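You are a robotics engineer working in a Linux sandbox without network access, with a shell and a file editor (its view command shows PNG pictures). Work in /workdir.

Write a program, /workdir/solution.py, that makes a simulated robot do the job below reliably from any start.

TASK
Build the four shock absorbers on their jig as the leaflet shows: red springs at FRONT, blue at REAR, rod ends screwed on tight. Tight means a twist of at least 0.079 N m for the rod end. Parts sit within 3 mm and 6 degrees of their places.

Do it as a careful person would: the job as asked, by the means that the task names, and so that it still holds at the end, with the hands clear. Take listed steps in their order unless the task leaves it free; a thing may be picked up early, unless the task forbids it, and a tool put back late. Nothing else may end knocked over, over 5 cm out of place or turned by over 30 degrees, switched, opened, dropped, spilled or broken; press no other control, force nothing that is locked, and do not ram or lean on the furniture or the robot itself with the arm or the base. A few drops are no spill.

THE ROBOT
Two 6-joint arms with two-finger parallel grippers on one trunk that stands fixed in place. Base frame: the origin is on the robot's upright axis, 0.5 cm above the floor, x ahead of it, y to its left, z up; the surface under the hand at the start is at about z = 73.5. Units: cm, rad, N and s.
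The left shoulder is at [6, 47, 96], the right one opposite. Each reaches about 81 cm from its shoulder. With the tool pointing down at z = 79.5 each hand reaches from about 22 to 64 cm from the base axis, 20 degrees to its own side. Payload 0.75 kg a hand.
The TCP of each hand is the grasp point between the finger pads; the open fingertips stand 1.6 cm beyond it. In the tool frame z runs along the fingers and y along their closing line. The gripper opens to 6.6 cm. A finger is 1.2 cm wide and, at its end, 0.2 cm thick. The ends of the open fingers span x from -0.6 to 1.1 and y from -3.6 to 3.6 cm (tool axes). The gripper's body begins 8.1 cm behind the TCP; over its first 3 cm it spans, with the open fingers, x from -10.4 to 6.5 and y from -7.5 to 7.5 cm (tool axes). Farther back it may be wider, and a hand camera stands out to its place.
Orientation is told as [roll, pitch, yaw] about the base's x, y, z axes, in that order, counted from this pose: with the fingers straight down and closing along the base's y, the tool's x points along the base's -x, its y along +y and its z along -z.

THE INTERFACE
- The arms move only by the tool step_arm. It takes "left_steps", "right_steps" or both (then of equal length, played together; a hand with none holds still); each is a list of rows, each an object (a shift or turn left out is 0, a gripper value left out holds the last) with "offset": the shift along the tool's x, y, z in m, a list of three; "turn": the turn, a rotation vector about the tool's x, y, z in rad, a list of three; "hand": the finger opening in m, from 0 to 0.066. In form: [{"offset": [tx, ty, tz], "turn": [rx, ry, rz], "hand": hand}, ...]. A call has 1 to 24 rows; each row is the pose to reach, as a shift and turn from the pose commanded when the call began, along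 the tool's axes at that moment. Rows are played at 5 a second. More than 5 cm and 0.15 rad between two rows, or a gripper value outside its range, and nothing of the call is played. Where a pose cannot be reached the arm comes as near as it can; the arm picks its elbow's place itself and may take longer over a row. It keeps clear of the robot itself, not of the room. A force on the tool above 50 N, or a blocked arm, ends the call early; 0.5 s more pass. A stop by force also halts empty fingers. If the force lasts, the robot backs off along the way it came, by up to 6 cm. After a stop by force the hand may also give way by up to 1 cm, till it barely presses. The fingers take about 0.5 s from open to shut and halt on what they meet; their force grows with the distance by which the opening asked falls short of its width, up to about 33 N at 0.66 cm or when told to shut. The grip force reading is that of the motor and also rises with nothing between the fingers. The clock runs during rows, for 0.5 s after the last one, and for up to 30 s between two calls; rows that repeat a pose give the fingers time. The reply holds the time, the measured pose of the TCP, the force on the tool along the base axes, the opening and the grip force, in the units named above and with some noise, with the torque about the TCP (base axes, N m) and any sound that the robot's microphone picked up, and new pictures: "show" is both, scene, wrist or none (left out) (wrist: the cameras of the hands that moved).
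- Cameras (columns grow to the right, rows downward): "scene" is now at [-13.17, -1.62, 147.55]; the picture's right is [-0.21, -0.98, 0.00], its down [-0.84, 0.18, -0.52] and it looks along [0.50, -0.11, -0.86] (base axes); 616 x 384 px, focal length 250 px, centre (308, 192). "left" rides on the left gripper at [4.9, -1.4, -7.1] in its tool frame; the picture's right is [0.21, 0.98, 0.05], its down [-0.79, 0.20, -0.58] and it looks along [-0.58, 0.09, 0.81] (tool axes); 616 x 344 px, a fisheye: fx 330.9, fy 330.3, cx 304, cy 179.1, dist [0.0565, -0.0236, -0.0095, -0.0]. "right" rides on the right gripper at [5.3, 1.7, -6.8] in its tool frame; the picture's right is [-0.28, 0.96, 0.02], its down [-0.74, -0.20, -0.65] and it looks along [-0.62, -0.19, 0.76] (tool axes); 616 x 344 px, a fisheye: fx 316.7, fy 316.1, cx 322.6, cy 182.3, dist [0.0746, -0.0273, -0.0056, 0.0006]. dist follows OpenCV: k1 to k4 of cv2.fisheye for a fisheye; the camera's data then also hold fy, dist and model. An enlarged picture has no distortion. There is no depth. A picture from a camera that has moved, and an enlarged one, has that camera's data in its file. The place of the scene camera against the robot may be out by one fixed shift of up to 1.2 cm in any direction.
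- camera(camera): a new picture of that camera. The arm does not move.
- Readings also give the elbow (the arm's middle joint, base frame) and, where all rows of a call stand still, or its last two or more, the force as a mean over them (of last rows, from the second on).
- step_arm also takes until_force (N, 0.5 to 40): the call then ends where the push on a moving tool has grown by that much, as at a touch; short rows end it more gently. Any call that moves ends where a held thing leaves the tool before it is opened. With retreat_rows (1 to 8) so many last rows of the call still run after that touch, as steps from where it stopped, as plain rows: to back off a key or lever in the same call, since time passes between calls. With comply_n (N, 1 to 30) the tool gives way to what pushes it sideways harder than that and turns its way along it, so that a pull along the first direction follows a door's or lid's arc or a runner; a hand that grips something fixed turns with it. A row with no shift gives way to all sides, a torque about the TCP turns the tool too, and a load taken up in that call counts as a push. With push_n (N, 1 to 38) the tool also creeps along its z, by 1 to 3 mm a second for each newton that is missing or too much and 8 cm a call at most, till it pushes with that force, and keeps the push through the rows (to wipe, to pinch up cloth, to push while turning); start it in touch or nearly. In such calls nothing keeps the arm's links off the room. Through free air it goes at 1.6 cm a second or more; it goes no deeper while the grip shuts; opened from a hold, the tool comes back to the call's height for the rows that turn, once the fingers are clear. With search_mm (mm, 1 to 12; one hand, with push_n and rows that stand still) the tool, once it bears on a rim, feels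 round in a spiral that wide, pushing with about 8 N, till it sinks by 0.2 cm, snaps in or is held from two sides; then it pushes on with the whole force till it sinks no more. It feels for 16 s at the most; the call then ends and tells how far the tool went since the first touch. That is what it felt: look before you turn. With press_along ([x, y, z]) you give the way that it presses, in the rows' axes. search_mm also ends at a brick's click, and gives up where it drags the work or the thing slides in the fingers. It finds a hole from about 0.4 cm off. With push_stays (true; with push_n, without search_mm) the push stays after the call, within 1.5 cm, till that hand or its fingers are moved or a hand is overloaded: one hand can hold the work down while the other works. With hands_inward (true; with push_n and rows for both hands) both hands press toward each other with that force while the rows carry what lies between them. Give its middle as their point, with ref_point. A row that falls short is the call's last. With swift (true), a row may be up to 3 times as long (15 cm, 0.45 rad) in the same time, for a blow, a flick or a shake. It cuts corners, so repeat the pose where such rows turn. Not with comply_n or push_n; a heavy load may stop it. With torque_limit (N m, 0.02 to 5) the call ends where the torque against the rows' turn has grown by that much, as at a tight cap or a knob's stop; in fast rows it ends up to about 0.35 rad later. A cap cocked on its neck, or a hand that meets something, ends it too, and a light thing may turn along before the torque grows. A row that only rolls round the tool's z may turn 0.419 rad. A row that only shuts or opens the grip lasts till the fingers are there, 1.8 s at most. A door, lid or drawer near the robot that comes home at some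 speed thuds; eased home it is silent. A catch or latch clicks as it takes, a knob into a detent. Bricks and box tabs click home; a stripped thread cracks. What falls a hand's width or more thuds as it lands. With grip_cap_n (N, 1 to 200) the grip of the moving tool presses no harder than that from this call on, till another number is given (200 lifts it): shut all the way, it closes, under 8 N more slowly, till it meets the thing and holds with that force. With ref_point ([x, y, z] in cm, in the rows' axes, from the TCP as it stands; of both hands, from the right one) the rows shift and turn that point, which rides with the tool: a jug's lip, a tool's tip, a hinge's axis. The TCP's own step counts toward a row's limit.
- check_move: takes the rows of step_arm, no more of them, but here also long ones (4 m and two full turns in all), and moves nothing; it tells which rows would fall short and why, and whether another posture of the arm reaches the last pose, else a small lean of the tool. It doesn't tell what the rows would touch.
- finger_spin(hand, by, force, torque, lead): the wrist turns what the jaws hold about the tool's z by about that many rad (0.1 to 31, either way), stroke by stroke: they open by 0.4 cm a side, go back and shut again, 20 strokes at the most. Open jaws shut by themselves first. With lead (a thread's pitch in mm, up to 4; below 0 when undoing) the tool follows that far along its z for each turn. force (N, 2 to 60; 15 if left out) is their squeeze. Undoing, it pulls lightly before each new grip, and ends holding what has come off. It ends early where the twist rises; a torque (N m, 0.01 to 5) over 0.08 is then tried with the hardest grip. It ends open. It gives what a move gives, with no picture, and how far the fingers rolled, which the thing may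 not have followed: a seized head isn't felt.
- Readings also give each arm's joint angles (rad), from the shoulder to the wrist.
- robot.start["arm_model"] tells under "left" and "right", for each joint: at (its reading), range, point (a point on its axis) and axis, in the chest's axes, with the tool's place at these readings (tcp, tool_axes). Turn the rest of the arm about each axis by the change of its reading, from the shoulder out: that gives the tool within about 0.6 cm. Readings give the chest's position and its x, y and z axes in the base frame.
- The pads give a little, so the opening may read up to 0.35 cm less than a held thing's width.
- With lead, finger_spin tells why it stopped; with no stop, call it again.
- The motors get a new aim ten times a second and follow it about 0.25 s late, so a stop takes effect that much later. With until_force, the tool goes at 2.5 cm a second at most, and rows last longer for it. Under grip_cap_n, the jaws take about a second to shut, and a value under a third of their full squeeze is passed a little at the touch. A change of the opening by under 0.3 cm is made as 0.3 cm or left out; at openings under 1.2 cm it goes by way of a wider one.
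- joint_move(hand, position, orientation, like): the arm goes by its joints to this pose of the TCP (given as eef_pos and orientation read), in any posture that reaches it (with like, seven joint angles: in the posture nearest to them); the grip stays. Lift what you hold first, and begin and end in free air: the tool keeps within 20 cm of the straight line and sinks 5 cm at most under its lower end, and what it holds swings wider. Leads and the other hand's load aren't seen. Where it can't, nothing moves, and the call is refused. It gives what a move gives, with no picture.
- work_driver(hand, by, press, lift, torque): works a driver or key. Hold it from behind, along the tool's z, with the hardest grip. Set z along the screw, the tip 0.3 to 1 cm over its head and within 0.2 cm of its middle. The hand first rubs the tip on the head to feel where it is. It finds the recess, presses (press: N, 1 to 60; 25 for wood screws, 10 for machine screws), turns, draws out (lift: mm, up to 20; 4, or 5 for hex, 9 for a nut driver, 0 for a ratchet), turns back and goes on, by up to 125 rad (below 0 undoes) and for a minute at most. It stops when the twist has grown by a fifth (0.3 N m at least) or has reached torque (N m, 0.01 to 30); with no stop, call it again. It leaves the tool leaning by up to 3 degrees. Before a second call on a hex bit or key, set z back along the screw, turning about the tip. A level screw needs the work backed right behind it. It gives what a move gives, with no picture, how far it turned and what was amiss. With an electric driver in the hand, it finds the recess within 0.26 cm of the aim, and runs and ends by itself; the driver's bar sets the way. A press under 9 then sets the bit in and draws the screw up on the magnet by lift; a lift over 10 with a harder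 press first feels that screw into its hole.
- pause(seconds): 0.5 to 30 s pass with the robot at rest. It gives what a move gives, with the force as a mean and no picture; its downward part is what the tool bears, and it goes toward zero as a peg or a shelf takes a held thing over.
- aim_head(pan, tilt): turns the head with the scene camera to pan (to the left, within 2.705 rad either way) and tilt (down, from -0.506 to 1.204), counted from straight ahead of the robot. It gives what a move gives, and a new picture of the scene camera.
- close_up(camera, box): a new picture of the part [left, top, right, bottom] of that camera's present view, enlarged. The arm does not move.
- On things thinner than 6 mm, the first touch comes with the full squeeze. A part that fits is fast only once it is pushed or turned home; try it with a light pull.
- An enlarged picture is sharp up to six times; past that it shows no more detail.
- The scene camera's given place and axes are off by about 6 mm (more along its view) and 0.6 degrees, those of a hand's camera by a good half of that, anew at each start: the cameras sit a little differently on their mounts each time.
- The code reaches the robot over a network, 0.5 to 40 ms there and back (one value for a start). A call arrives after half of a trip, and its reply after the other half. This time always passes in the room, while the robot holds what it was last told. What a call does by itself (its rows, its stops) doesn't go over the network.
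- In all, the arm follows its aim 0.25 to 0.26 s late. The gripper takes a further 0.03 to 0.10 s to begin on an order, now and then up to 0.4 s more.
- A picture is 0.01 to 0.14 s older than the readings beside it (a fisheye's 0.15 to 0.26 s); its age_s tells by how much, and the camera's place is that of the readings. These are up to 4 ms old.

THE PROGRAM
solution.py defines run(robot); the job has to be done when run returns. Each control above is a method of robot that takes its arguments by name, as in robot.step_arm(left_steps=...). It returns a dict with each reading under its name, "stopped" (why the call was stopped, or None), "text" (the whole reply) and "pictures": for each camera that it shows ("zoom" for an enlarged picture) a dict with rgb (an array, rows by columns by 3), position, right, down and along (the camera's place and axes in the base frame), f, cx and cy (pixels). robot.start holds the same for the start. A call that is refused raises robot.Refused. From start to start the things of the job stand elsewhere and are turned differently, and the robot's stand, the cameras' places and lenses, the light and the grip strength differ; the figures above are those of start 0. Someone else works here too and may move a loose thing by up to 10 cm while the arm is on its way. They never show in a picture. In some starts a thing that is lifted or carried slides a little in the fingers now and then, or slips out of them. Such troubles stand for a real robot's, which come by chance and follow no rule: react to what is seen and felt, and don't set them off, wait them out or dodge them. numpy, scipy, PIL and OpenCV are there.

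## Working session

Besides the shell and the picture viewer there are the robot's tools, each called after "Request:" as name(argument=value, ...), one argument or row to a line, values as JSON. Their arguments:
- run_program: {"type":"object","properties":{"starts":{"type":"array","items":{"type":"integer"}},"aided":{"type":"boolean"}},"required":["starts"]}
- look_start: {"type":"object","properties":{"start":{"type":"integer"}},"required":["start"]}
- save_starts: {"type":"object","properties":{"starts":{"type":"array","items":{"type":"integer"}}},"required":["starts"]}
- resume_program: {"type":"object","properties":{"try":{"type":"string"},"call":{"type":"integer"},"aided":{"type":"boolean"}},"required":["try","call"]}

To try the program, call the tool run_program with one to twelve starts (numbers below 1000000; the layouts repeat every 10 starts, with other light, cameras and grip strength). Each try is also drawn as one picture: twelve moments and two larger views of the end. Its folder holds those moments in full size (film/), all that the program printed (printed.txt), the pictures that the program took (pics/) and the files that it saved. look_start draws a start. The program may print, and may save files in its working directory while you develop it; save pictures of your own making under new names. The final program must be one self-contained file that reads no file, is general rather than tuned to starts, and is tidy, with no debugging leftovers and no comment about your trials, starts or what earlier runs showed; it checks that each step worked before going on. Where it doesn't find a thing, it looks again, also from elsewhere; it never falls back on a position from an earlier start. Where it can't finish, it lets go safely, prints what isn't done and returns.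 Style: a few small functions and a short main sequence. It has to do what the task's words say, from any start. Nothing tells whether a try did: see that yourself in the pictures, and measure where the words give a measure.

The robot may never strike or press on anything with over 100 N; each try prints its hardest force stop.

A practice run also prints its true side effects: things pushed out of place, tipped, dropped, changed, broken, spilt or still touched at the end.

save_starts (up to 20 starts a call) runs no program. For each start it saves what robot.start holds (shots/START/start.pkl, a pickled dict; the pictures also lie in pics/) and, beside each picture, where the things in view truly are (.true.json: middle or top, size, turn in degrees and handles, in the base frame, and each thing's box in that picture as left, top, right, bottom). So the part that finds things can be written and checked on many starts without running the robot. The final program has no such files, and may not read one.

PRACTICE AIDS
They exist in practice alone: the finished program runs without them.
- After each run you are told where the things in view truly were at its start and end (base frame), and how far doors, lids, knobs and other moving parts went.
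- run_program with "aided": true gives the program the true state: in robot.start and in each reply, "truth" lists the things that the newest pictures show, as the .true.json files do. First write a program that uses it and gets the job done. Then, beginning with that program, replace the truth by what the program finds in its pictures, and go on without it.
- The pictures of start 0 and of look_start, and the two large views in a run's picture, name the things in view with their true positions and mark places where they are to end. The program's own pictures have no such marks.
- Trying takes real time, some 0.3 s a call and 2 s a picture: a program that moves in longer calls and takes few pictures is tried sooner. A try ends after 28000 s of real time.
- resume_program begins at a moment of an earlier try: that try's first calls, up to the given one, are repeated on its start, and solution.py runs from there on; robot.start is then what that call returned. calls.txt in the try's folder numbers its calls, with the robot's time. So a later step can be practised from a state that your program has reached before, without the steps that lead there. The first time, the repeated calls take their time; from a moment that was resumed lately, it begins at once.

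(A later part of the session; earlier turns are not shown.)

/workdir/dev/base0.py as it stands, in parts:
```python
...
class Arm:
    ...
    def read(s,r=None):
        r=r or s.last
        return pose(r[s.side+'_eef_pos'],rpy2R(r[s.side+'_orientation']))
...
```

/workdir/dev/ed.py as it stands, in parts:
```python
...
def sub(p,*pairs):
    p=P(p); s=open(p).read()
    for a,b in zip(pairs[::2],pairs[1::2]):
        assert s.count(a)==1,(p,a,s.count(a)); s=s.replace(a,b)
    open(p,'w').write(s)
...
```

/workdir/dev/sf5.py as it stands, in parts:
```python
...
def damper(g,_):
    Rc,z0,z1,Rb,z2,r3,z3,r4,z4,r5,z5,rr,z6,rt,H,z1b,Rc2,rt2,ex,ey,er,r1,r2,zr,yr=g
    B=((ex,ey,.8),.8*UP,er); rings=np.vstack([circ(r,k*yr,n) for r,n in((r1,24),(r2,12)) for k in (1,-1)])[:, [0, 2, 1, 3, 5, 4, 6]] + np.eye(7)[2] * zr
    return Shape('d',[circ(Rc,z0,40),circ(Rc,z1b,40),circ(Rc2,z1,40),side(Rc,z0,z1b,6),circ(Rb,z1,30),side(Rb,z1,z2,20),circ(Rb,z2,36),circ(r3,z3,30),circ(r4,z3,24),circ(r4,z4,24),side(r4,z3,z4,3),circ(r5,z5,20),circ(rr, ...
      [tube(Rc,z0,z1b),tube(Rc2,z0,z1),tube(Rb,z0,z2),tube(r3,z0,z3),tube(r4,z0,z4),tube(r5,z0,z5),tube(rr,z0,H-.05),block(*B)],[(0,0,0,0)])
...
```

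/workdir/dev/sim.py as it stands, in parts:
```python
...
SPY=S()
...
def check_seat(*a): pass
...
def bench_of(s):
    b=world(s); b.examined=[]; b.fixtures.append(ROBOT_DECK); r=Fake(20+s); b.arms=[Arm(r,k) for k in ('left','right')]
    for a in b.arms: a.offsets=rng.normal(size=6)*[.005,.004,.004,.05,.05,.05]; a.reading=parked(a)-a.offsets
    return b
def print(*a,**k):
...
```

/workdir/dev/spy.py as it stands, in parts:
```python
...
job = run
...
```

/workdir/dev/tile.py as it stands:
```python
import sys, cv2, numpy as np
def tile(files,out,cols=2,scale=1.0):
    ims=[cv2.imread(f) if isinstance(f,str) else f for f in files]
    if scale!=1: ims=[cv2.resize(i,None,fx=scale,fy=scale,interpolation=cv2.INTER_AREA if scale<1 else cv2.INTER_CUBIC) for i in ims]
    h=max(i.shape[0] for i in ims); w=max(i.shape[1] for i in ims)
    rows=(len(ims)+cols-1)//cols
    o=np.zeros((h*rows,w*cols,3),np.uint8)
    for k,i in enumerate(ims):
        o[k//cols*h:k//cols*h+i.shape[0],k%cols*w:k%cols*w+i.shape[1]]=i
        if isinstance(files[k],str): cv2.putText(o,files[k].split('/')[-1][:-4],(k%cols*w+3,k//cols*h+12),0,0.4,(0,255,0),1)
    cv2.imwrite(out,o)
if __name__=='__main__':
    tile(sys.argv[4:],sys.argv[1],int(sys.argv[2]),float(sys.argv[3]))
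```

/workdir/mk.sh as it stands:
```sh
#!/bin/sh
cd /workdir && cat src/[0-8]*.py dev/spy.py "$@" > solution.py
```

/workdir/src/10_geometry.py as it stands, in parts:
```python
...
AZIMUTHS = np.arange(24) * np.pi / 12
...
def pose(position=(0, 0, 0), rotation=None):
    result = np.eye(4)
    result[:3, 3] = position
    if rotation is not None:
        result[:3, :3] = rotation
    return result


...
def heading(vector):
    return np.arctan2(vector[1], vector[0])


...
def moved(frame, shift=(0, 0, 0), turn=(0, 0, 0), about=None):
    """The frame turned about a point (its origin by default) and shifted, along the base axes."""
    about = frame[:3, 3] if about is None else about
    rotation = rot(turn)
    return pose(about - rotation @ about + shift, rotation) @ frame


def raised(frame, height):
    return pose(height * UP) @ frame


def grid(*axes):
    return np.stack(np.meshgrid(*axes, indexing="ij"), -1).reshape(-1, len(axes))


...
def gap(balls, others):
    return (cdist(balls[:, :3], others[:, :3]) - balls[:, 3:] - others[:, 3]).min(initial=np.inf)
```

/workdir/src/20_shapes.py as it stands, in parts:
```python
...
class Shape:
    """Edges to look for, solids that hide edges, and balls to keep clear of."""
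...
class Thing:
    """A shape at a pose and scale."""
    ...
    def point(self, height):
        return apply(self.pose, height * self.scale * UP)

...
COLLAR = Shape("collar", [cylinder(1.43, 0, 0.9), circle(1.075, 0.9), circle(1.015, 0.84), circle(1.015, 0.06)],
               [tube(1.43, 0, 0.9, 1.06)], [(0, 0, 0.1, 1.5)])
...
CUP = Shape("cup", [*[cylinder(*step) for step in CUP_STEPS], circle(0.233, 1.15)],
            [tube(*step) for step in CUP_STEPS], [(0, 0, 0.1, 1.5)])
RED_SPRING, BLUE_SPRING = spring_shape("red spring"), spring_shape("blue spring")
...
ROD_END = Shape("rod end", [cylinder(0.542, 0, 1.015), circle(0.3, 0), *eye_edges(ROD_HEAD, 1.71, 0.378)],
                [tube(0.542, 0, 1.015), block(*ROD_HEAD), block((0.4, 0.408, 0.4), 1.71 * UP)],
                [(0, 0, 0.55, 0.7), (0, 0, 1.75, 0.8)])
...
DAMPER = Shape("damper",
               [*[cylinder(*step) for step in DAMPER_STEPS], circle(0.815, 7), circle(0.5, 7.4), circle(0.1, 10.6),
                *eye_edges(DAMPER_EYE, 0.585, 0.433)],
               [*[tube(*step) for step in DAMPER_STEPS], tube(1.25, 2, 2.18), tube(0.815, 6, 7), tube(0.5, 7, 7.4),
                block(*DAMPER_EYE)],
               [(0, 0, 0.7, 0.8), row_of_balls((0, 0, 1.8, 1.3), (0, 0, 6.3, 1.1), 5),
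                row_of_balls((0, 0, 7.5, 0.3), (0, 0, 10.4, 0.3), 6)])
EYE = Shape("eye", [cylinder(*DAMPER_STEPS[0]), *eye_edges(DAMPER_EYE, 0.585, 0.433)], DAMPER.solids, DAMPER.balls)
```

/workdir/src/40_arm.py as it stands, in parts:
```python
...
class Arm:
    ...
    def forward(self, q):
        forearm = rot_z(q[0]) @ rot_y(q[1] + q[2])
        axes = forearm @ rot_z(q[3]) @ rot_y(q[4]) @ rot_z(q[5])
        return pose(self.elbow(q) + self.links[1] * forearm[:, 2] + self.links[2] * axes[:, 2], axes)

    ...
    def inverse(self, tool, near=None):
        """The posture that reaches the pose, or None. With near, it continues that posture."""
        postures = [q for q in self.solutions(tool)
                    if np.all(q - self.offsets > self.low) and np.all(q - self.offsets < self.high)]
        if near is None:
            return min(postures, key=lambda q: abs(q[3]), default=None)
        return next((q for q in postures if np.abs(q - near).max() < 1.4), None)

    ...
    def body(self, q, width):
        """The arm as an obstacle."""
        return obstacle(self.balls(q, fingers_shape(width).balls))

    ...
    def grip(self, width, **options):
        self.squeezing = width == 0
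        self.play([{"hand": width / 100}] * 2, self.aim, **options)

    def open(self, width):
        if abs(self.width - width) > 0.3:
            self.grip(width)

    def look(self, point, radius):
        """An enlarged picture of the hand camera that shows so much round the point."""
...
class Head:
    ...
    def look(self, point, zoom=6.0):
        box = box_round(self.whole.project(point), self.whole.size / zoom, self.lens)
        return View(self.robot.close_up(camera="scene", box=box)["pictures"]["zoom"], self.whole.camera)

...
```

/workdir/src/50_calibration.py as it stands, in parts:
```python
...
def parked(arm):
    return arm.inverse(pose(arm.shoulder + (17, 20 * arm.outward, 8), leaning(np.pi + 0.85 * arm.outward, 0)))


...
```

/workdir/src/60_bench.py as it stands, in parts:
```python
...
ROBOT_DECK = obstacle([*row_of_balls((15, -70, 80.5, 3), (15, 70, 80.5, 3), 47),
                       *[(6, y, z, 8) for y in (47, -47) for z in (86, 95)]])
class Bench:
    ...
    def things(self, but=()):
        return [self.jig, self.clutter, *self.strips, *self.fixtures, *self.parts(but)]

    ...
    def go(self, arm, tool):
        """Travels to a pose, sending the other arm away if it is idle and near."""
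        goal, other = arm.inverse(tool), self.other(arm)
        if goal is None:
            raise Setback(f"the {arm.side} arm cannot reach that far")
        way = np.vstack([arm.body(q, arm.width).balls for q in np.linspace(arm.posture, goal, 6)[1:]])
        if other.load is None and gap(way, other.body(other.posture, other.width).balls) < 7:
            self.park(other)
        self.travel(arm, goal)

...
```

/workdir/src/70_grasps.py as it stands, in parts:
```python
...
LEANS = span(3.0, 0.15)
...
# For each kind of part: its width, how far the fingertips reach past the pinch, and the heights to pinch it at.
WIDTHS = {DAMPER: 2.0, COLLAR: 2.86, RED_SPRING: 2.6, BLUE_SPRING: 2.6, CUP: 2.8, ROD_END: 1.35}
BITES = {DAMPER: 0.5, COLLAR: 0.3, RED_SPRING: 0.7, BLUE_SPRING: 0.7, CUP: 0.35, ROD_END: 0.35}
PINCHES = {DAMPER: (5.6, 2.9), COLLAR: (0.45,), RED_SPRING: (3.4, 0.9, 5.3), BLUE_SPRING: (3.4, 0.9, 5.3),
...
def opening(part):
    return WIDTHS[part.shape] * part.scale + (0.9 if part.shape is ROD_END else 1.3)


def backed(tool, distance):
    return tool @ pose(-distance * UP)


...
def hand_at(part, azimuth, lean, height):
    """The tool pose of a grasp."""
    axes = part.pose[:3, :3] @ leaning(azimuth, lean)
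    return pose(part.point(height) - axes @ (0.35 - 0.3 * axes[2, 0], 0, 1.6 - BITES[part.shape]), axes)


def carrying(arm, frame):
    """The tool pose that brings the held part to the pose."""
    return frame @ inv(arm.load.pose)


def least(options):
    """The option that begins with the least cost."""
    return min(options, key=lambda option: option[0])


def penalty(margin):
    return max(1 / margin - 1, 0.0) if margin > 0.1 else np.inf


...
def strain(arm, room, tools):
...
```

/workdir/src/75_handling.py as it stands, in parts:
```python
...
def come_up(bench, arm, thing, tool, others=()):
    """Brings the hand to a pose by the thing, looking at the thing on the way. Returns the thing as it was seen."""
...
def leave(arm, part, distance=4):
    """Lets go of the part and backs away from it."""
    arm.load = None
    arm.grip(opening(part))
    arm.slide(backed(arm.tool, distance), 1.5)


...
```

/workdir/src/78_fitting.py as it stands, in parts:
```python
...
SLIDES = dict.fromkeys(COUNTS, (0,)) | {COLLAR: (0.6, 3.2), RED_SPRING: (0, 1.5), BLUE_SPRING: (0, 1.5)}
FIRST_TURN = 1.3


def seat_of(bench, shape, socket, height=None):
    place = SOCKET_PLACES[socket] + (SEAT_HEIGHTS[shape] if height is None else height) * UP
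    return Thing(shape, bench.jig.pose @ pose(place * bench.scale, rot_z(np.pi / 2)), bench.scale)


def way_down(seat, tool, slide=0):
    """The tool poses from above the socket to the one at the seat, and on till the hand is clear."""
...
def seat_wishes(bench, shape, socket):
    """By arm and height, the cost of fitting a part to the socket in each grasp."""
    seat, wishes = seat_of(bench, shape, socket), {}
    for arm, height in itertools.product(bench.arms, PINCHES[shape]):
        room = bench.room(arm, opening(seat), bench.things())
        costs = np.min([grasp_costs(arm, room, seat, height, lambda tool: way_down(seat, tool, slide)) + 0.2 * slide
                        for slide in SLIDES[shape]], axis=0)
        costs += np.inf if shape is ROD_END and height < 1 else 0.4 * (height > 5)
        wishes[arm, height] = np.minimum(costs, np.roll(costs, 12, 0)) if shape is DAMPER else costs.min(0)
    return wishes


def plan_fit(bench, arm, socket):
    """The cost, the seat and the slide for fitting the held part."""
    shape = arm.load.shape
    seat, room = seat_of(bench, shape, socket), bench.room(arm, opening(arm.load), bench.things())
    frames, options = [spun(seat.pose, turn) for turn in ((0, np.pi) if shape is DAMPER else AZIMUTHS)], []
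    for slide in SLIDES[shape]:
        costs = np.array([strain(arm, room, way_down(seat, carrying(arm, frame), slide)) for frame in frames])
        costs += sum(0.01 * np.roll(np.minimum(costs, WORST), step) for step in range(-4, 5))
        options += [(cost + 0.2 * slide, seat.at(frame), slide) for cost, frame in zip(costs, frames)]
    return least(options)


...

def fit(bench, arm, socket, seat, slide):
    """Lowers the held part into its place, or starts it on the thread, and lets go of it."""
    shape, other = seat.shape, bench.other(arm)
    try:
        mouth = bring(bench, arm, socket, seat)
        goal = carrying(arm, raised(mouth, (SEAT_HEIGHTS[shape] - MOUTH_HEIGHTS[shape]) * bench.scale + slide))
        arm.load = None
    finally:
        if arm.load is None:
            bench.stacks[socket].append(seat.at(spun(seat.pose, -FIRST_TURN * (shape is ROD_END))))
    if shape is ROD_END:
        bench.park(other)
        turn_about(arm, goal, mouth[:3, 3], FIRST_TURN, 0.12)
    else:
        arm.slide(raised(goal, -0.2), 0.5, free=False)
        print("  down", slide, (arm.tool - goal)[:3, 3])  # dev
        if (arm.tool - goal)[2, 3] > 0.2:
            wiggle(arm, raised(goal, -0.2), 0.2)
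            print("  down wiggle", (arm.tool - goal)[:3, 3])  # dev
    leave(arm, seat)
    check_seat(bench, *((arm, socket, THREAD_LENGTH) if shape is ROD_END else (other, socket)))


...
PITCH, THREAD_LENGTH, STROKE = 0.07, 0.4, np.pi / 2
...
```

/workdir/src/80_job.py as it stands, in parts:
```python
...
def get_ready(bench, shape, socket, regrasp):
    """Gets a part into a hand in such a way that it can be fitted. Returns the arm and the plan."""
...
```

```bash
cd /workdir; cp -r src bak_046; cat dev/ed.py; cat dev/lib.py; cat dev/sim.py; grep -n "def leaning" -A8 src/*.py; grep -n "def viewpoint" -A8 src/*.py; grep -n "def parked" -A5 src/*.py
```

```text
import glob
def P(p): return p if '/' in p else glob.glob('/workdir/src/%s*.py'%p)[0]
def sub(p,*pairs):
    p=P(p); s=open(p).read()
    for a,b in zip(pairs[::2],pairs[1::2]):
        assert s.count(a)==1,(p,a,s.count(a)); s=s.replace(a,b)
    open(p,'w').write(s)
def cut(p,a,b,new):
    p=P(p); s=open(p).read(); i=s.index(a); j=s.index(b,i) if b else len(s); open(p,'w').write(s[:i]+new+s[j:])
import glob,sys,pickle,time
for f in sorted(glob.glob('/workdir/src/[0-8]*.py')): exec(compile(open(f).read(),f,'exec'))
from tile import tile
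np.set_printoptions(precision=3,suppress=True,linewidth=200)
def camT(p): return pose(p['position'],Rotation.from_matrix(np.c_[p['right'],p['down'],p['along']]).as_matrix())
def draw(v,things,others=(),gain=1.4,crop=None,k=1,col=(0,255,0)):
    im=np.clip(v.rgb[:,:,::-1]*gain,0,255).astype(np.uint8).copy()
    U=np.vstack([v.project(v.outline(t,[o for o in others if o is not t])[0]) for t in things]) if things else np.zeros((0,2))
    if crop and len(U):
        c=np.clip((U.min(0)+U.max(0))/2,crop/2,v.size-crop/2); o=(c-crop/2).astype(int); im=im[o[1]:o[1]+crop,o[0]:o[0]+crop]; U=U-o
    if k!=1: im=cv2.resize(im,None,fx=k,fy=k,interpolation=cv2.INTER_CUBIC if k>1 else cv2.INTER_AREA); U=(U+.5)*k-.5
    im=im.copy()
    for u in U:
        if 0<=u[0]<im.shape[1]-1 and 0<=u[1]<im.shape[0]-1: im[int(u[1]+.5),int(u[0]+.5)]=col
    return im
def outline_all(v,thing):
    edges = thing.shape.edges
    points = apply(thing.pose, edges[:, :3] * thing.scale)
    tangents, radius = edges[:, 3:6] @ thing.pose[:3, :3].T, edges[:, 6:] * thing.scale
    toward = v.camera[:3, 3] - points
    toward -= tangents * np.sum(toward * tangents, 1, keepdims=True)
    ratio = np.clip(radius / norm(toward, axis=1, keepdims=True), -1, 1)
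    points += radius * (np.cross(tangents, unit(toward)) * np.sqrt(1 - ratio ** 2) + unit(toward) * ratio)
    return points,tangents
def shapefit(build,g,free,obs,widths=(6,4,2.5,1.5,1,1),extra=None,sig=None,gsig=0.3):
    """obs: list of dict(v,T,s,arg,others)"""
    g=np.array(g,float); free=list(free); nf=len(free); g0=g.copy()
    for w in widths:
        A=[];b=[]
        for i,o in enumerate(obs):
            v=o['v']; t=Thing(build(g,o.get('arg')),o['T'],o['s']); P,Tn=outline_all(v,t)
            keep=v.shows(v.project(P))&~v.hidden(P,[t,*o.get('others',())]); P=P[keep]; N=v.normals(P,Tn[keep]); U=v.project(P)
            off,st=v.crossings(U,N,int(3*w)+1); m=st*np.exp(-.5*(off/w)**2); j=m.argmax(1); k=np.arange(len(j)); d=off[k,j]; wt=np.sqrt(m[k,j]/(1+(d/(0.4*w))**2))/(0.4*w)
            sl=np.array([np.sum((v.project(P+1e-3*a)-U)*N,1) for a in np.eye(3)]).T/1e-3
            J=np.zeros((len(P),nf+6*len(obs))); J[:,nf+6*i:nf+6*i+6]=np.c_[sl,np.cross(P-o['T'][:3,3],sl)]
            for c,f in enumerate(free):
                g2=g.copy(); g2[f]+=1e-4; P2=outline_all(v,Thing(build(g2,o.get('arg')),o['T'],o['s']))[0][keep]; J[:,c]=np.sum((P2-P)*sl,1)/1e-4
            A.append(J*wt[:,None]); b.append(d*wt); o['q']=m[k,j].mean(); o['res']=np.median(abs(d[m[k,j]>.3]))
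            Z=np.zeros((6,J.shape[1])); Z[:,nf+6*i:nf+6*i+6]=np.diag(1/np.array(sig or [1,1,1,.1,.1,.1])); A.append(Z); b.append(np.zeros(6))
        Z=np.zeros((nf,J.shape[1])); Z[:,:nf]=np.eye(nf)/gsig; A.append(Z); b.append((g0-g)[free]/gsig)
        x=np.linalg.lstsq(np.vstack(A),np.concatenate(b),rcond=None)[0]; g[free]+=x[:nf]
        for i,o in enumerate(obs): o['T']=moved(o['T'],x[nf+6*i:nf+6*i+3],x[nf+6*i+3:nf+6*i+6])
    return g
def load(d=''):
    d=sorted(glob.glob('/workdir/runs/'+d+'*/log.pkl'))[-1]; return pickle.load(open(d,'rb'))
def unpack(p): return View(dict(p,rgb=cv2.imdecode(p['png'],1)),p['camera'].copy())
def gm(v,g=.7): return np.clip(255*(v.rgb[:,:,::-1]/255.)**g,0,255).astype(np.uint8)

SH={s.name:s for s in list(globals().values()) if isinstance(s,Shape)}
def ut(p): return p and Thing(SH[p[0]] if isinstance(p[0],str) else fingers_shape(p[0]),p[1].copy(),p[2])
def show(recs,out='a.png',cols=5,size=400,gain=1.4,key='found',dots=True):
    ims=[]
    for r in recs:
        v=unpack(r['view']); th=[ut(r[key])] if key in r and dots else []
        im=draw(v,th,[ut(o) for o in r.get('others',())],gain=gain,k=size/v.size.max())
        if r.get('cam',r.get('side'))!='scene': im=im[::-1,::-1].copy()
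        cv2.putText(im,'%d %s %.2f'%(r['call'],r.get('cam',r.get('side',''))[:1],r.get('share',0)),(3,14),0,.5,(255,0,255),1); ims.append(im)
    tile(ims,out,cols)
def pan(s):
    p=pickle.load(open('/workdir/dev/pans.pkl','rb'))[s]; return View(dict(p,rgb=cv2.imread(f'/workdir/dev/pan{s}.png')[:,:,::-1].copy()),p['camera'].copy()),p['truth']
import json
def pic(f):
    p=json.load(open(f[:-4]+'.json')); p['rgb']=cv2.imread(f)[:,:,::-1].copy(); return p
class Replay:
    def __init__(s,d): s.f=[f for f in sorted(glob.glob('/workdir/runs/'+d+'/pics/*.png')) if '/000_' not in f]
    def aim_head(s,**k): return {'pictures':{'scene':pic(s.f.pop(0))}}
    def close_up(s,**k): return {'pictures':{'zoom':pic(s.f.pop(0))}}
class Tape:
    """Plays a logged try back to the program."""
    class Refused(Exception): pass
    def __init__(s,prefix):
        d=sorted(glob.glob('/workdir/runs/'+prefix+'*/log.pkl'))[-1][:-8]; s.R,C=load(prefix); s.C={c[0]:c for c in C}; s.n=0
        s.f=[f for f in sorted(glob.glob(d+'/pics/*.png')) if '/000_' not in f]; s.start=pickle.load(open('/workdir/shots/%s/start.pkl'%d.split('start')[-1],'rb'))
    def __getattr__(s,name):
        def call(**k):
            s.n+=1
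            if name=='close_up': return {'pictures':{'zoom':pic(s.f.pop(0))}}
            assert s.C[s.n][1]==name,(s.n,name); r=dict(s.C[s.n][3])
            if name=='aim_head': r['pictures']={'scene':pic(s.f.pop(0))}
            return r
        return call
def pan2(s):
    v,_=pan(s); p=pickle.load(open('/workdir/dev/pans2.pkl','rb'))[s]; v.camera[:]=p['cam']; return v,Thing(JIG,*p['jig']),p['table'],[ut(t) for t in p['things']]
def world(s):
    w=pickle.load(open('/workdir/dev/worlds.pkl','rb'))[s]; b=Bench.__new__(Bench); b.table=w['table']; b.jig=Thing(JIG,*w['jig']); b.scale=b.jig.scale; b.top=w['top']
    b.loose=[ut(t) for t in w['loose']]; b.strips=[ut(t) for t in w['strips']]; b.fixtures=[leaflets(b)]; b.clutter=obstacle(w['clutter']); b.stacks=[[],[],[],[]]; return b
def arms_of(R,name=None):
    S=pickle.loads([r for r in R if r['tag']=='mark' and name in (None,r['name'])][0]['state']); A={}
    for d in S['arms']:
        a=Arm.__new__(Arm); vars(a).update(d); a.load=ut(a.load); A[a.side]=a
    return A,S
def ut(p): return obstacle(p[0]) if p and isinstance(p[0],np.ndarray) else p and Thing(SH[p[0]] if isinstance(p[0],str) else fingers_shape(p[0]),p[1].copy(),p[2])
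def bench_at(R,name):
    A,s=arms_of(R,name); b=Bench.__new__(Bench); b.arms=list(A.values())
    b.jig=ut(s['jig']); b.scale=b.jig.scale; b.table=s['table']; b.loose=[ut(p) for p in s['loose']]; b.fixtures=[ut(p) for p in s['fixtures']]; b.stacks=[[ut(p) for p in x] for x in s['stacks']]
    b.examined=[]; b.failed_grasps=[]; b.tight=[]; b.top=s['top']; b.clutter=ut(s['clutter']); b.strips=[ut(p) for p in s['strips']]; return b
class SPY: n=0; clock=0
def rec(*a,**k): pass
def raw(run,call):
    import os
    d=sorted(glob.glob('/workdir/runs/'+run+'*'))[-1]
    fs=sorted((f for f in glob.glob(d+'/pics/*_zoom.png')),key=lambda f:int(os.path.basename(f).split('_')[0]))
    cs=[int(l.split()[0]) for l in open(d+'/calls.txt') if 'close_up' in l]; p=pic(dict(zip(cs[::-1],fs[::-1]))[call]); return View(p,camT(p))
def big(v,things,others=(),crop=280,k=2,g=.55):
    U=np.vstack([v.project(v.outline(t,others)[0]) for t in things]); c=np.clip((U.min(0)+U.max(0))/2,crop/2,v.size-crop/2); o=(c-crop/2).astype(int)
    im=cv2.resize(gm(v,g)[o[1]:o[1]+crop,o[0]:o[0]+crop],None,fx=k,fy=k,interpolation=cv2.INTER_CUBIC)
    for u in (U-o+.5)*k-.5: cv2.circle(im,tuple(np.round(u).astype(int).tolist()),1,(0,255,0),-1)
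    return im[::-1,::-1].copy() if v.camera[2,1]>0 else im
# offline kinematic run of the planner: sim.py layout...
exec(open("/workdir/dev/lib.py").read())
import traceback
class S: n=0; clock=0
SPY=S()
def rec(*a,**k): pass
class Fake:
    class Refused(Exception): pass
    def __init__(s,k): s.start=pickle.load(open('/workdir/shots/%d/start.pkl'%k,'rb'))
def mj(s,q,h=0): SPY.clock+=1+1.5*np.abs(q-s.posture).max(); s.reading=q-s.offsets
def fo(s,tools,free=True,**o):
    for t in tools:
        q=s.inverse(t,s.posture)
        if q is None: raise Setback('cannot reach')
        s.reading=q-s.offsets
    SPY.clock+=.2*len(tools)+.9
def gr(s,w,**o): s.width=w or 1.5; SPY.clock+=1.2
Arm.move_joints=mj; Arm.follow=fo; Arm.grip=gr; Arm.rest=lambda s:None
def sight(arm,thing,*a,**k): return thing
Arm.twist=0
def inspect_load(a): pass
def mark(*a): pass
def examine(b,p): return p
def check_seat(*a): pass
def sight_eye(*a): pass
def stroke(arm,tool,axis,*a):
    turn_about(arm,tool,axis,STROKE,.3); return True
def find_miss(b,arm,socket,h,g): return arm.held.point(0)-seat_of(b,DAMPER,socket,h).pose[:3,3],2
rng=np.random.default_rng(0)
def read_eye(bench,arm):
    bench.go(arm, offers(bench, arm)[0][1]); other=bench.other(arm)
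    bench.watch(other, arm.held.point(1), (heading(other.shoulder - arm.held.middle), 0.0, 21), [arm.posture])
    arm.load=arm.load.at(spun(arm.load.pose,rng.uniform(0,7)))
def bench_of(s):
    b=world(s); b.examined=[]; b.fixtures.append(ROBOT_DECK); r=Fake(20+s); b.arms=[Arm(r,k) for k in ('left','right')]
    for a in b.arms: a.offsets=rng.normal(size=6)*[.005,.004,.004,.05,.05,.05]; a.reading=parked(a)-a.offsets
    return b
def print(*a,**k):
    t=' '.join(map(str,a)); w=t.split()
    if w[0]=='take': t='%s%s/%d'%(w[1][0].upper(),a[4],a[3][1])
    elif w[0] in('fetch','hand'): t=w[0][0]+w[-1]
    elif w[0]=='forward': t='fw %s%s%s'%(a[1][:4],a[2][:2].round(),a[3].round(1))
    elif w[0]=='tight': t='T%d'%round(a[1])
    elif w[0]=='plan': t='p'+w[3]
    elif w[0]=='put': t='put%s'%a[2][:2].round()
    elif w[0] in('peck','down') or t[0]=='(': return
    sys.stdout.write(t+' '); sys.stdout.flush()
if __name__=='__main__':
  for s in map(int,sys.argv[1:]):
    b=bench_of(s); t0=time.time(); SPY.clock=0; print('\n=====',s)
    for shapes in ([DAMPER]*4,[COLLAR]*4,[RED_SPRING]*2+[BLUE_SPRING]*2,[CUP]*4,[ROD_END]*4):
        print('\n'+shapes[0].name)
        for k in ((1,0,2,3) if shapes[0] is RED_SPRING else (1,2,0,3)):
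            try:
                if shapes[k] is DAMPER: bring_forward(b)
                arm,plan=get_ready(b,shapes[k],k,False); fit(b,arm,k,*plan)
                if shapes[k] is ROD_END: tighten(b,k)
            except Setback as e:
                print('FAIL',str(e)[:40],traceback.extract_tb(e.__traceback__)[2:][:1][0].name if len(traceback.extract_tb(e.__traceback__))>2 else '')
                for a in b.arms: a.load=None; a.reading=parked(a)-a.offsets
                b.stacks[k].append(seat_of(b,shapes[k],k))
            print('|')
        for a in b.arms: b.park(a)
    print('t',round(SPY.clock),'cpu',round(time.time()-t0))
src/50_calibration.py:10:def leaning(azimuth, lean):
src/50_calibration.py-11-    """Tool axes with the camera on the side of the azimuth and the hand leaning over to that side."""
src/50_calibration.py-12-    return rot_z(azimuth + np.pi) @ rot_y(-lean) @ FINGERS_DOWN
src/50_calibration.py-13-
src/50_calibration.py-14-
src/50_calibration.py-15-def viewpoint(arm, point, azimuth, elevation, distance):
src/50_calibration.py-16-    """The tool pose from which the hand camera sees the point past the fingertips."""
src/50_calibration.py-17-    axes = leaning(azimuth, np.pi / 2 - elevation - SIGHT_ANGLE)
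src/50_calibration.py-18-    return pose(point + distance * rot_z(azimuth) @ rot_y(-elevation)[:, 0] - axes @ arm.mount[:3, 3], axes)
src/50_calibration.py:15:def viewpoint(arm, point, azimuth, elevation, distance):
src/50_calibration.py-16-    """The tool pose from which the hand camera sees the point past the fingertips."""
src/50_calibration.py-17-    axes = leaning(azimuth, np.pi / 2 - elevation - SIGHT_ANGLE)
src/50_calibration.py-18-    return pose(point + distance * rot_z(azimuth) @ rot_y(-elevation)[:, 0] - axes @ arm.mount[:3, 3], axes)
src/50_calibration.py-19-
src/50_calibration.py-20-
src/50_calibration.py-21-def parked(arm):
src/50_calibration.py-22-    return arm.inverse(pose(arm.shoulder + (17, 20 * arm.outward, 8), leaning(np.pi + 0.85 * arm.outward, 0)))
src/50_calibration.py-23-
src/50_calibration.py:21:def parked(arm):
src/50_calibration.py-22-    return arm.inverse(pose(arm.shoulder + (17, 20 * arm.outward, 8), leaning(np.pi + 0.85 * arm.outward, 0)))
src/50_calibration.py-23-
src/50_calibration.py-24-
src/50_calibration.py-25-def calibrate_mount(arm):
src/50_calibration.py-26-    """Shifts the hand camera to where it sees its own fingers."""
```

```bash
cd /workdir/dev; python3 - <<'EOF'
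from ed import *
sub('20','''EYE = Shape(''','''ROD = Shape("damper's rod", [DAMPER.edges[DAMPER.edges[:, 2] > 5.5]], DAMPER.solids, DAMPER.balls)
EYE = Shape(''')
sub('70','''WIDTHS = {DAMPER: 2.0, COLLAR: 2.86, RED_SPRING: 2.6, BLUE_SPRING: 2.6, CUP: 2.8, ROD_END: 1.35}
BITES = {DAMPER: 0.5, COLLAR''','''WIDTHS = {DAMPER: 2.0, ROD: 0.4, COLLAR: 2.86, RED_SPRING: 2.6, BLUE_SPRING: 2.6, CUP: 2.8, ROD_END: 1.35}
BITES = {DAMPER: 0.5, ROD: 0.7, COLLAR''')
sub('78','''        costs += np.inf if shape is ROD_END and height < 1 else 0.4 * (height > 5)
''','''        costs += np.inf if shape is ROD_END and height < 1 else 0.4 * (height > 5)
        costs += (shape is COLLAR) * np.clip(2.8 - 4 * np.abs(LEANS), 0, 1.5)
''','''def plan_fit(bench, arm, socket):''','''def rod_of(bench, socket):
    return Thing(ROD, bench.stacks[socket][0].pose, bench.scale)


def rod_pinches(bench, arm, socket):
    """Costs and postures with which the hand can pinch the rod of the damper in the socket."""
    rod = rod_of(bench, socket)
    room = bench.room(arm, opening(rod), bench.things(bench.stacks[socket]))
    tools = [hand_at(rod, azimuth, lean, ROD_PINCH) for azimuth, lean in grid(AZIMUTHS, [-0.7, 0.7, 1, 1.3])]
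    options = [(strain(arm, room, [backed(tool, 6), tool]) / 3, arm.inverse(tool)) for tool in tools]
    return [option for option in options if option[0] < 1]


def plan_steadying(bench, arm, tool, pinches):
    """The cost and the posture of the other hand's best pinch beside this arm, as it lets go in that pose."""
    postures = [arm.inverse(frame) for frame in (tool, backed(tool, 4))]
    room = bench.room(bench.other(arm), 2, [ROBOT_DECK, *(arm.body(q, 4) for q in postures if q is not None)])
    return least([(2, None), *((cost + 2 * penalty(room(q, 1)), q) for cost, q in pinches)])


def plan_fit(bench, arm, socket):''','''    for slide in SLIDES[shape]:
        costs = np.array([strain(arm, room, way_down(seat, carrying(arm, frame), slide)) for frame in frames])
''','''    pinches = shape is COLLAR and rod_pinches(bench, bench.other(arm), socket)
    for slide in SLIDES[shape]:
        paths = [way_down(seat, carrying(arm, frame), slide) for frame in frames]
        costs = np.array([strain(arm, room, path) for path in paths])
        if pinches:
            extras = np.array([plan_steadying(bench, arm, path[2], pinches)[0] for path in paths])
            costs += extras - extras[costs < np.inf].min(initial=2) * 0
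''','''FIRST_TURN = 1.3
''','''FIRST_TURN, ROD_PINCH = 1.3, 9.0
''','''def fit(bench, arm, socket, seat, slide):''','''def steady(bench, arm, socket):
    """Has the other hand hold the damper's rod if it can, as the damper may jump when its collar is let go."""
    other, rod = bench.other(arm), rod_of(bench, socket)
    cost, posture = plan_steadying(bench, arm, arm.tool, rod_pinches(bench, other, socket))
    print("steady", round(cost, 2), posture)  # dev
    if posture is not None:
        other.open(opening(rod))
        found = come_up(bench, other, rod, other.forward(posture), [arm.fingers])
        other.grip(0, grip_cap_n=12)
        print("  pinch", found.middle - rod.middle, other.width, SPY.n)  # dev
    return posture is not None


def fit(bench, arm, socket, seat, slide):''','''    leave(arm, seat)
    check_seat(bench, *((arm, socket, THREAD_LENGTH) if shape is ROD_END else (other, socket)))
''','''    steadied = shape is COLLAR and steady(bench, arm, socket)
    leave(arm, seat)
    if steadied:
        leave(other, rod_of(bench, socket), 6)
    check_seat(bench, arm if steadied or shape is ROD_END else other, socket, THREAD_LENGTH * (shape is ROD_END))
''')
sub('60','if other.load is None and gap(way','if not other.squeezing and gap(way')
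EOF
sed -i 's/def gr(s,w,\*\*o): s.width=w or 1.5; SPY.clock+=1.2/def gr(s,w,**o): s.width=w or 1.5; s.squeezing=w==0; SPY.clock+=1.2/' sim.py
cat > sim2.py <<'EOF'
src=open('/workdir/dev/sim.py').read()
exec(src[:src.index("if __name__")].replace("elif w[0]=='plan'","elif w[0]=='steady': t='ST%s'%w[1]\n    elif w[0]=='pinch': return\n    elif w[0]=='plan'"))
for s in map(int,sys.argv[1:]):
    b=bench_of(s); b.failed_grasps=[]; b.tight=[]; t0=time.time(); SPY.clock=0; print('\n=====',s)
    for k in range(4): b.stacks[k].append(seat_of(b,DAMPER,k))
    b.loose=[p for p in b.loose if p.shape is not DAMPER]
    for k in (1,2,0,3):
        try:
            arm,plan=get_ready(b,COLLAR,k,False); print('sl',plan[1]); fit(b,arm,k,*plan)
        except Setback as e:
            print('FAIL',str(e)[:40],[f.name for f in traceback.extract_tb(e.__traceback__)[1:]])
            for a in b.arms: a.load=None; a.squeezing=False; a.reading=parked(a)-a.offsets
        print('|')
    print('t',round(SPY.clock),'cpu',round(time.time()-t0))
EOF
(timeout 500 python3 sim2.py 0 1 2 3 4 > o1.txt 2>&1 &  timeout 500 python3 sim2.py 5 6 7 8 9 > o2.txt 2>&1; wait); cat o1.txt o2.txt
```

```text
===== 0 f0.54 R0.45/43 p2.35 sl 0.6 ST1.09 | f0.54 R0.45/43 p2.36 sl 0.6 ST2 | f1.13 R0.45/43 p1.93 sl 0.6 ST0.63 | f0.55 R0.45/43 p0.25 sl 0.6   watch [2.4  0.15 8.  ] ST0.0 | t 196 cpu 6 
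===== 1 f0.54 R0.45/43 p2.36 sl 0.6 ST2 | f0.57 R0.45/43 p2.36 sl 0.6 ST2 | f5.79 L0.45/40 p0.37 sl 0.6 ST0.11 | finf FAIL no collar can be picked up ['get_ready', 'fetch'] | t 127 cpu 6 
===== 2 f0.54 R0.45/43 p2.36 sl 0.6 ST2 | f0.54 R0.45/43 p2.36 sl 0.6 ST2 | f0.54 R0.45/43 p2.1 sl 0.6 ST0.72 | f0.55 R0.45/43 p0.16 sl 0.6 ST2 | t 175 cpu 6 
===== 3 f0.55 L0.45/43 p2.36 sl 0.6 ST2 | f0.56 L0.45/43 p2.39 sl 0.6 ST2 | f0.86 R0.45/49 p0.39 sl 0.6 ST0.03 | f0.55 R0.45/43 p0.37 sl 0.6   watch [ 0.6   0.15 32.  ] ST0.0 | t 176 cpu 6 
===== 4 f0.54 R0.45/43 p2.36 sl 0.6 ST2 | f0.55 R0.45/43 p2.36 sl 0.6 ST2 | f0.85 R0.45/43 p2.69 sl 0.6 ST1.68 | f0.54 R0.45/43 p0.38 sl 0.6 ST0.11 | t 186 cpu 6 
===== 5 f0.55 R0.45/43 p2.27 sl 0.6 ST1.04 | f0.55 R0.45/43 p2.36 sl 0.6 ST2 | f0.71 R0.45/43 p1.82 sl 0.6 ST0.58 | f0.7 R0.45/43 p0.53 sl 0.6 ST0.25 | t 206 cpu 7 
===== 6 f1.5 R0.45/52 p1.46 sl 0.6 ST0.17 | f0.54 R0.45/43 p2.37 sl 0.6 ST2 | f2.37 R0.45/26 pinf put[34.  0.] f0.54 L0.45/43 p1.63 sl 0.6 ST0.8 | f0.54 R0.45/43 p1.14 sl 0.6 ST0.79 | t 237 cpu 5 
===== 7 f0.54 R0.45/43 p0.3 sl 0.6 ST2 | f0.54 R0.45/43 p0.31 sl 0.6 ST2 | f0.54 R0.45/43 p2.34 sl 0.6 ST2 | f0.54 R0.45/43 p0.15 sl 0.6 ST2 | t 151 cpu 5 
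===== 8 f0.55 L0.45/43 p2.37 sl 0.6 ST2 | f0.54 R0.45/43 p2.36 sl 0.6 ST2 | f0.61 R0.45/43 p2.17 sl 0.6 ST0.78 | f1.1 R0.45/32 p1.65 sl 0.6   watch [-0.8  0.   0. ] ST1.17 | t 193 cpu 7 
===== 9 f0.54 L0.45/43 p2.28 sl 0.6 ST1.05 | f0.55 L0.45/43 p2.29 sl 0.6 ST1.65 | f2.18 R0.45/52 p1.47 sl 0.6 ST0.0 | f0.54 R0.45/43 p0.35 sl 0.6 ST0.0 | t 220 cpu 7 
```

```bash
cd /workdir/dev; python3 - <<'EOF'
from ed import *
sub('78','grid(AZIMUTHS, [-0.7, 0.7, 1, 1.3])','grid(AZIMUTHS, np.arange(-0.75, 1.3, 0.25))')
EOF
(timeout 500 python3 sim2.py 0 1 2 3 4 > o1.txt 2>&1 &  timeout 500 python3 sim2.py 5 6 7 8 9 > o2.txt 2>&1; wait); cat o1.txt o2.txt | sed 's/sl 0.6 //g; s/0.45\///g'
```

```text
===== 0 f0.54 R43 p2.35 ST1.09 | f0.54 R43 p2.36 ST2 | f1.13 R43 p1.93 ST0.63 | f0.55 R43 p0.25   watch [2.4  0.15 8.  ] ST0.0 | t 197 cpu 7 
===== 1 f0.54 R43 p2.36 ST2 | f0.57 R43 p2.36 ST2 | f5.79 L40 p0.37 ST0.11 | finf FAIL no collar can be picked up ['get_ready', 'fetch'] | t 127 cpu 6 
===== 2 f0.54 R43 p2.36 ST2 | f0.54 R43 p2.36 ST2 | f0.54 R43 p2.1 ST0.72 | f0.55 R43 p0.16 ST2 | t 175 cpu 7 
===== 3 f0.55 L43 p2.35 ST2 | f0.56 L43 p1.96 ST1.63 | f0.86 R49 p0.39 ST0.03 | f0.55 R43 p0.33 ST0.11 | t 193 cpu 8 
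===== 4 f0.54 R43 p2.36 ST2 | f0.55 R43 p2.36 ST2 | f0.85 R43 p2.69 ST1.68 | f0.54 R43 p0.45 ST0.19 | t 185 cpu 7 
===== 5 f0.55 R43 p2.27 ST1.04 | f0.55 R43 p2.36 ST2 | f0.71 R43 p1.82 ST0.58 | f0.7 R43 p0.54 ST0.26 | t 206 cpu 8 
===== 6 f1.5 R52 p1.51 ST0.21 | f0.54 R43 p2.37 ST2 | f2.37 R26 pinf put[34.  0.] f0.54 L43 p0.19 ST2 | f0.54 R43 p1.14 ST0.79 | t 220 cpu 6 
===== 7 f0.54 R43 p0.3 ST2 | f0.54 R43 p0.31 ST2 | f0.54 R43 p2.34 ST2 | f0.54 R43 p0.15 ST2 | t 151 cpu 5 
===== 8 f0.55 L43 p2.37 ST2 | f0.54 R43 p2.36 ST2 | f0.61 R43 p2.17 ST0.78 | f1.1 R32 p0.13 ST2 | t 178 cpu 7 
===== 9 f0.54 L43 p2.28 ST1.05 | f0.55 L43 p2.29 ST1.65 | f2.18 R52 p1.47 ST0.0 | f0.54 R43 p0.32 ST0.0 | t 219 cpu 8 
```

```bash
cd /workdir/dev; cat > t1.py <<'EOF'
src=open('/workdir/dev/sim.py').read()
exec(src[:src.index("def print")])
for s,k in ((0,1),(0,2),(4,1),(1,1)):
    b=bench_of(s); b.failed_grasps=[]
    for j in range(4): b.stacks[j].append(seat_of(b,DAMPER,j))
    b.loose=[p for p in b.loose if p.shape is not DAMPER]
    seat=seat_of(b,COLLAR,k)
    for arm in b.arms[::-1]:
        other=b.other(arm); pin=rod_pinches(b,other,k)
        def al(t): return int(np.degrees(heading(-t[:3,2]))%360), int(np.degrees(np.arctan2(-t[2,0],-t[2,2])))
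        d={}
        for c,q in pin: a,l=al(other.forward(q)); d.setdefault(l,[]).append(a)
        print(s,k,'holder',arm.side,'pinches',{l:(min(a),max(a)) for l,a in sorted(d.items())})
        room=b.room(arm,opening(seat),b.things())
        for lean in (-.75,-.45,.45,.6,.75,.9):
            out=[]
            for az in AZIMUTHS:
                t=hand_at(seat,az,lean,.45); path=way_down(seat,t,.6); c=strain(arm,room,path)
                if c<3:
                    r=b.room(other,2,[ROBOT_DECK,*(arm.body(arm.inverse(f),4) for f in (path[2],path[3]))])
                    m,q=max([(r(q),q) for _,q in pin]+[(-9,None)],key=lambda x:x[0])
                    out.append((round(m,1),al(t)[0],round(c,1),q is not None and al(other.forward(q))))
            print('   ',lean,(min(o[1] for o in out),max(o[1] for o in out)) if out else '',[tuple(map(lambda x:x if isinstance(x,tuple) else float(x),o)) for o in sorted(out)[::-1][:2]])
EOF
timeout 300 python3 t1.py
```

```text
0 1 holder right pinches {-42: (69, 189), -28: (84, 189), -14: (114, 159), 14: (129, 144), 28: (84, 189), 42: (69, 189), 57: (69, 189), 71: (84, 189)}
    -0.75 (174, 204) [(3.1, 204.0, 0.9, (69, -42)), (2.0, 189.0, 0.0, (69, 42))]
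    -0.45 (174, 204) [(0.4, 204.0, 0.4, (69, 57)), (-0.6, 189.0, 0.1, (69, 57))]
    0.45 (174, 204) [(-0.7, 204.0, 0.6, (69, 57)), (-1.6, 189.0, 0.1, (69, 57))]
    0.6 (174, 204) [(0.4, 204.0, 0.7, (69, 57)), (-0.5, 189.0, 0.0, (69, 57))]
    0.75 (174, 204) [(1.8, 204.0, 0.8, (69, 57)), (0.8, 189.0, 0.0, (69, -42))]
    0.9 (174, 204) [(3.1, 204.0, 0.9, (69, 57)), (2.1, 189.0, 0.0, (69, 57))]
0 1 holder left pinches {-42: (159, 294), -28: (174, 279), -14: (189, 264), 14: (189, 264), 28: (174, 279), 42: (159, 294), 57: (159, 279), 71: (174, 219)}
    -0.75 (144, 189) [(3.2, 144.0, 0.9, (294, -42)), (3.1, 159.0, 0.0, (294, -42))]
    -0.45 (144, 174) [(0.4, 159.0, 0.0, (294, -42)), (0.4, 144.0, 0.4, (279, 57))]
    0.45 (144, 174) [(-0.7, 144.0, 0.6, (279, 57)), (-1.6, 159.0, 0.1, (279, 57))]
    0.6 (144, 189) [(0.4, 144.0, 0.7, (279, 57)), (-0.5, 159.0, 0.0, (279, 57))]
    0.75 (144, 189) [(1.8, 144.0, 0.8, (279, 57)), (1.2, 159.0, 0.0, (294, -42))]
    0.9 (144, 189) [(3.1, 144.0, 1.0, (279, 57)), (2.6, 159.0, 0.0, (294, -42))]
0 2 holder right pinches {-42: (99, 174), -28: (114, 144), 28: (114, 144), 42: (84, 159), 57: (84, 174), 71: (129, 174)}
    -0.75 (144, 204) [(2.0, 204.0, 0.9, (84, 42)), (0.8, 189.0, 0.0, (84, 57))]
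    -0.45 (144, 204) [(-0.6, 204.0, 0.4, (84, 57)), (-1.3, 189.0, 0.0, (84, 57))]
    0.45 (144, 204) [(-1.6, 204.0, 0.6, (84, 57)), (-2.0, 189.0, 0.0, (84, 57))]
    0.6 (144, 204) [(-0.5, 204.0, 0.7, (84, 57)), (-1.2, 189.0, 0.0, (84, 57))]
    0.75 (144, 204) [(0.8, 204.0, 0.8, (84, 57)), (-0.1, 189.0, 0.0, (84, 57))]
    0.9 (144, 204) [(2.1, 204.0, 0.9, (84, 57)), (1.1, 189.0, 0.0, (84, 57))]
0 2 holder left pinches {-42: (144, 309), -28: (144, 309), -14: (144, 309), 0: (35, 230), 14: (144, 309), 28: (144, 309), 42: (144, 309), 57: (144, 279), 71: (144, 264)}
    -0.75 (144, 159) [(3.2, 159.0, 0.1, (309, -42)), (3.2, 144.0, 0.9, (294, -42))]
    -0.45  []
    0.45  []
    0.6 (144, 159) [(0.4, 144.0, 0.9, (279, 57)), (-0.5, 159.0, 1.5, (279, 57))]
    0.75 (144, 159) [(1.8, 144.0, 0.8, (279, 57)), (1.2, 159.0, 0.2, (294, -42))]
    0.9 (144, 159) [(3.1, 159.0, 0.0, (309, -42)), (3.1, 144.0, 0.9, (279, 57))]
4 1 holder right pinches {-42: (73, 178), -28: (88, 178), 28: (88, 163), 42: (73, 178), 57: (73, 193), 71: (133, 178)}
    -0.75 (163, 208) [(3.4, 208.0, 1.7, (73, -42)), (2.3, 193.0, 0.0, (73, 42))]
    -0.45 (178, 193) [(-0.3, 193.0, 0.5, (73, 57)), (-1.3, 178.0, 0.2, (73, 57))]
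    0.45 (178, 193) [(-1.0, 193.0, 0.5, (73, 57)), (-1.9, 178.0, 0.3, (73, 57))]
    0.6 (163, 193) [(-0.1, 193.0, 0.1, (73, 57)), (-0.6, 178.0, 0.0, (73, 57))]
    0.75 (163, 193) [(1.2, 193.0, 0.0, (73, 57)), (0.4, 178.0, 0.0, (73, 57))]
    0.9 (163, 208) [(3.5, 208.0, 0.6, (73, 57)), (2.5, 193.0, 0.0, (73, 57))]
4 1 holder left pinches {-42: (163, 238), -28: (163, 283), -14: (193, 268), 14: (193, 253), 28: (163, 283), 42: (163, 283), 57: (163, 283), 71: (163, 223)}
    -0.75 (148, 178) [(2.6, 148.0, 1.7, (283, 57)), (2.0, 163.0, 0.0, (283, 57))]
    -0.45 (163, 163) [(-0.3, 163.0, 0.7, (283, 57))]
    0.45 (163, 163) [(-1.0, 163.0, 1.0, (283, 57))]
    0.6 (163, 178) [(-0.1, 163.0, 0.1, (283, 57)), (-0.6, 178.0, 0.5, (283, 57))]
    0.75 (163, 178) [(1.2, 163.0, 0.0, (283, 57)), (0.4, 178.0, 0.2, (283, 57))]
    0.9 (148, 178) [(3.5, 148.0, 0.6, (283, 57)), (2.5, 163.0, 0.0, (283, 57))]
1 1 holder right pinches {-42: (91, 166), 42: (91, 166), 57: (91, 181), 71: (136, 181)}
    -0.75 (166, 211) [(2.0, 211.0, 1.3, (91, 42)), (0.8, 196.0, 0.0, (91, 57))]
    -0.45 (181, 196) [(-1.3, 196.0, 0.1, (91, 57)), (-2.5, 181.0, 0.4, (91, 57))]
    0.45 (181, 211) [(-1.6, 211.0, 0.6, (91, 57)), (-2.0, 196.0, 0.2, (91, 57))]
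    0.6 (166, 211) [(-0.5, 211.0, 0.7, (91, 57)), (-1.2, 196.0, 0.0, (91, 57))]
    0.75 (166, 211) [(0.8, 211.0, 1.1, (91, 57)), (-0.0, 196.0, 0.0, (91, -42))]
    0.9 (166, 211) [(2.1, 211.0, 2.5, (91, 57)), (1.1, 196.0, 0.0, (91, 57))]
1 1 holder left pinches {-42: (166, 256), -28: (166, 271), 28: (181, 271), 42: (166, 271), 57: (166, 286), 71: (166, 226)}
    -0.75 (151, 166) [(2.9, 151.0, 0.9, (286, 57)), (1.8, 166.0, 0.3, (286, 57))]
    -0.45  []
    0.45  []
    0.6 (151, 151) [(0.4, 151.0, 1.0, (286, 57))]
    0.75 (151, 166) [(1.8, 151.0, 0.8, (286, 57)), (0.8, 166.0, 0.3, (286, 57))]
    0.9 (151, 166) [(3.1, 151.0, 0.9, (286, 57)), (2.1, 166.0, 0.0, (286, 57))]
```

```bash
cd /workdir/dev; python3 - <<'EOF'
from ed import *
sub('78','grid(AZIMUTHS, np.arange(-0.75, 1.3, 0.25))','grid(np.arange(48) * np.pi / 24, [-0.75, 0.6, 0.8, 1, 1.2])',
'cost + 2 * penalty(room(q, 1))','cost + 1.5 * penalty(room(q, 0.2))','1.3, 9.0','1.3, 9.8')
EOF
(timeout 500 python3 sim2.py 0 1 2 3 4 > o1.txt 2>&1 &  timeout 500 python3 sim2.py 5 6 7 8 9 > o2.txt 2>&1; wait); cat o1.txt o2.txt | sed 's/sl 0.6 //g; s/0.45\///g'
cat > m8.py <<'EOF'
LIMIT=1500; IDLE=200
STEPS = [(DAMPER, 1), (DAMPER, 2), (COLLAR, 1), (COLLAR, 2)]
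rng = np.random.default_rng(1)
def state_at(cam, point):
    cam.look(point, 7)
    return [(t['name'][:4], t['centre'], t.get('tilt'), t['yaw']) for t in SPY.truth if norm((t['centre'] - point)[:2]) < 2]
def bring_forward(bench): pass
def steady(bench, arm, socket, _steady=steady):
    if not _steady(bench, arm, socket):
        print('! not steadied'); return False
    other = bench.other(arm); damper = bench.stacks[socket][0]; top = arm.tool; home = raised(top, -.4)
    def odd(stage, k):
        near = state_at(arm, damper.point(3))
        print(k, stage, (arm.tool - home)[:3, 3], arm.width, other.width, near, other.reply[other.side + '_force'], SPY.n, SPY.clock)
        if any(t[0] == 'damp' for t in near) and any(t[0] == 'coll' for t in near): return False
        print('! gone', socket, k, stage)
        return True
    try:
        for k in range(30):
            arm.grip(opening(bench.stacks[socket][1]))
            if odd('open', k): break
            arm.slide(raised(home, .1), .5); arm.grip(0, grip_cap_n=200)
            arm.slide(moved(raised(home, .7), np.r_[rng.normal(0, .05, 2), 0]), .5, free=False)
        else: print('! fine', socket, k)
    except Setback as e: print('! stop', k, e)
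    return True
def main(robot):
    job(robot); print('! done')
EOF
cd ..; ./mk.sh dev/m8.py
```

```text
===== 0 f0.54 R43 p0.43 ST0.1 | f0.54 R43 p1.21 ST0.06 | f1.13 R43 p1.13 sl 3.2 ST0.09 | f0.55 R43 p0.19 ST0.0 | t 212 cpu 9 
===== 1 f0.54 R43 p1.28 ST0.13 | f0.57 R43 p1.44 sl 3.2 ST0.16 | f5.79 L40 p0.22 ST0.01 | finf FAIL no collar can be picked up ['get_ready', 'fetch'] | t 157 cpu 7 
===== 2 f0.54 R43 p1.15 sl 3.2 ST0.0 | f0.54 R43 p1.08 sl 3.2 ST0.09 | f0.54 R43 p0.43 ST0.03 | f0.55 R43 p0.16 ST2 | t 206 cpu 8 
===== 3 f0.55 L43 p0.54 ST0.08 | f0.56 L43 p0.43 ST0.08 | f0.86 R49 p0.36 ST0.0 | f0.55 R43 p0.21 ST0.0 | t 213 cpu 9 
===== 4 f0.54 R43 p0.49 ST0.16 | f0.55 R43 p1.67 ST2 | f0.85 R43 p0.67 ST0.0 | f0.54 R43 p0.4 ST0.18 | t 203 cpu 8 
===== 5 f0.55 R43 p0.52 ST0.16 | f0.55 R43 p1.37 sl 3.2 ST0.0 | f0.71 R43 p0.51 ST0.0 | f0.7 R43 p0.59 ST0.34 | t 221 cpu 10 
===== 6 f1.5 R52 p1.06 sl 3.2 ST0.12 | f0.54 R43 p1.19 sl 3.2 ST0.0 | f2.37 R26 pinf put[34.  0.] f0.54 L43 p0.54 ST0.22 | f0.54 R43 p0.29 ST0.0 | t 249 cpu 8 
===== 7 f0.54 R43 p0.3 ST2 | f0.54 R43 p0.31 ST2 | f0.54 R43 p2.34 ST2 | f0.54 R43 p0.15 ST2 | t 151 cpu 6 
===== 8 f0.55 L43 p0.57 ST0.08 | f0.54 R43 p1.08 sl 3.2 ST0.09 | f0.61 R43 p0.73 ST0.08 | f1.1 R32 p0.42   watch [-0.8  0.   0. ] ST0.15 | t 208 cpu 9 
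===== 9 f0.54 L43 p0.47 ST0.07 | f0.55 L43 p0.33 ST0.0 | f2.18 R52 p1.11 sl 3.2 ST0.0 | f0.54 R43 p0.22 ST0.0 | t 215 cpu 10 
```

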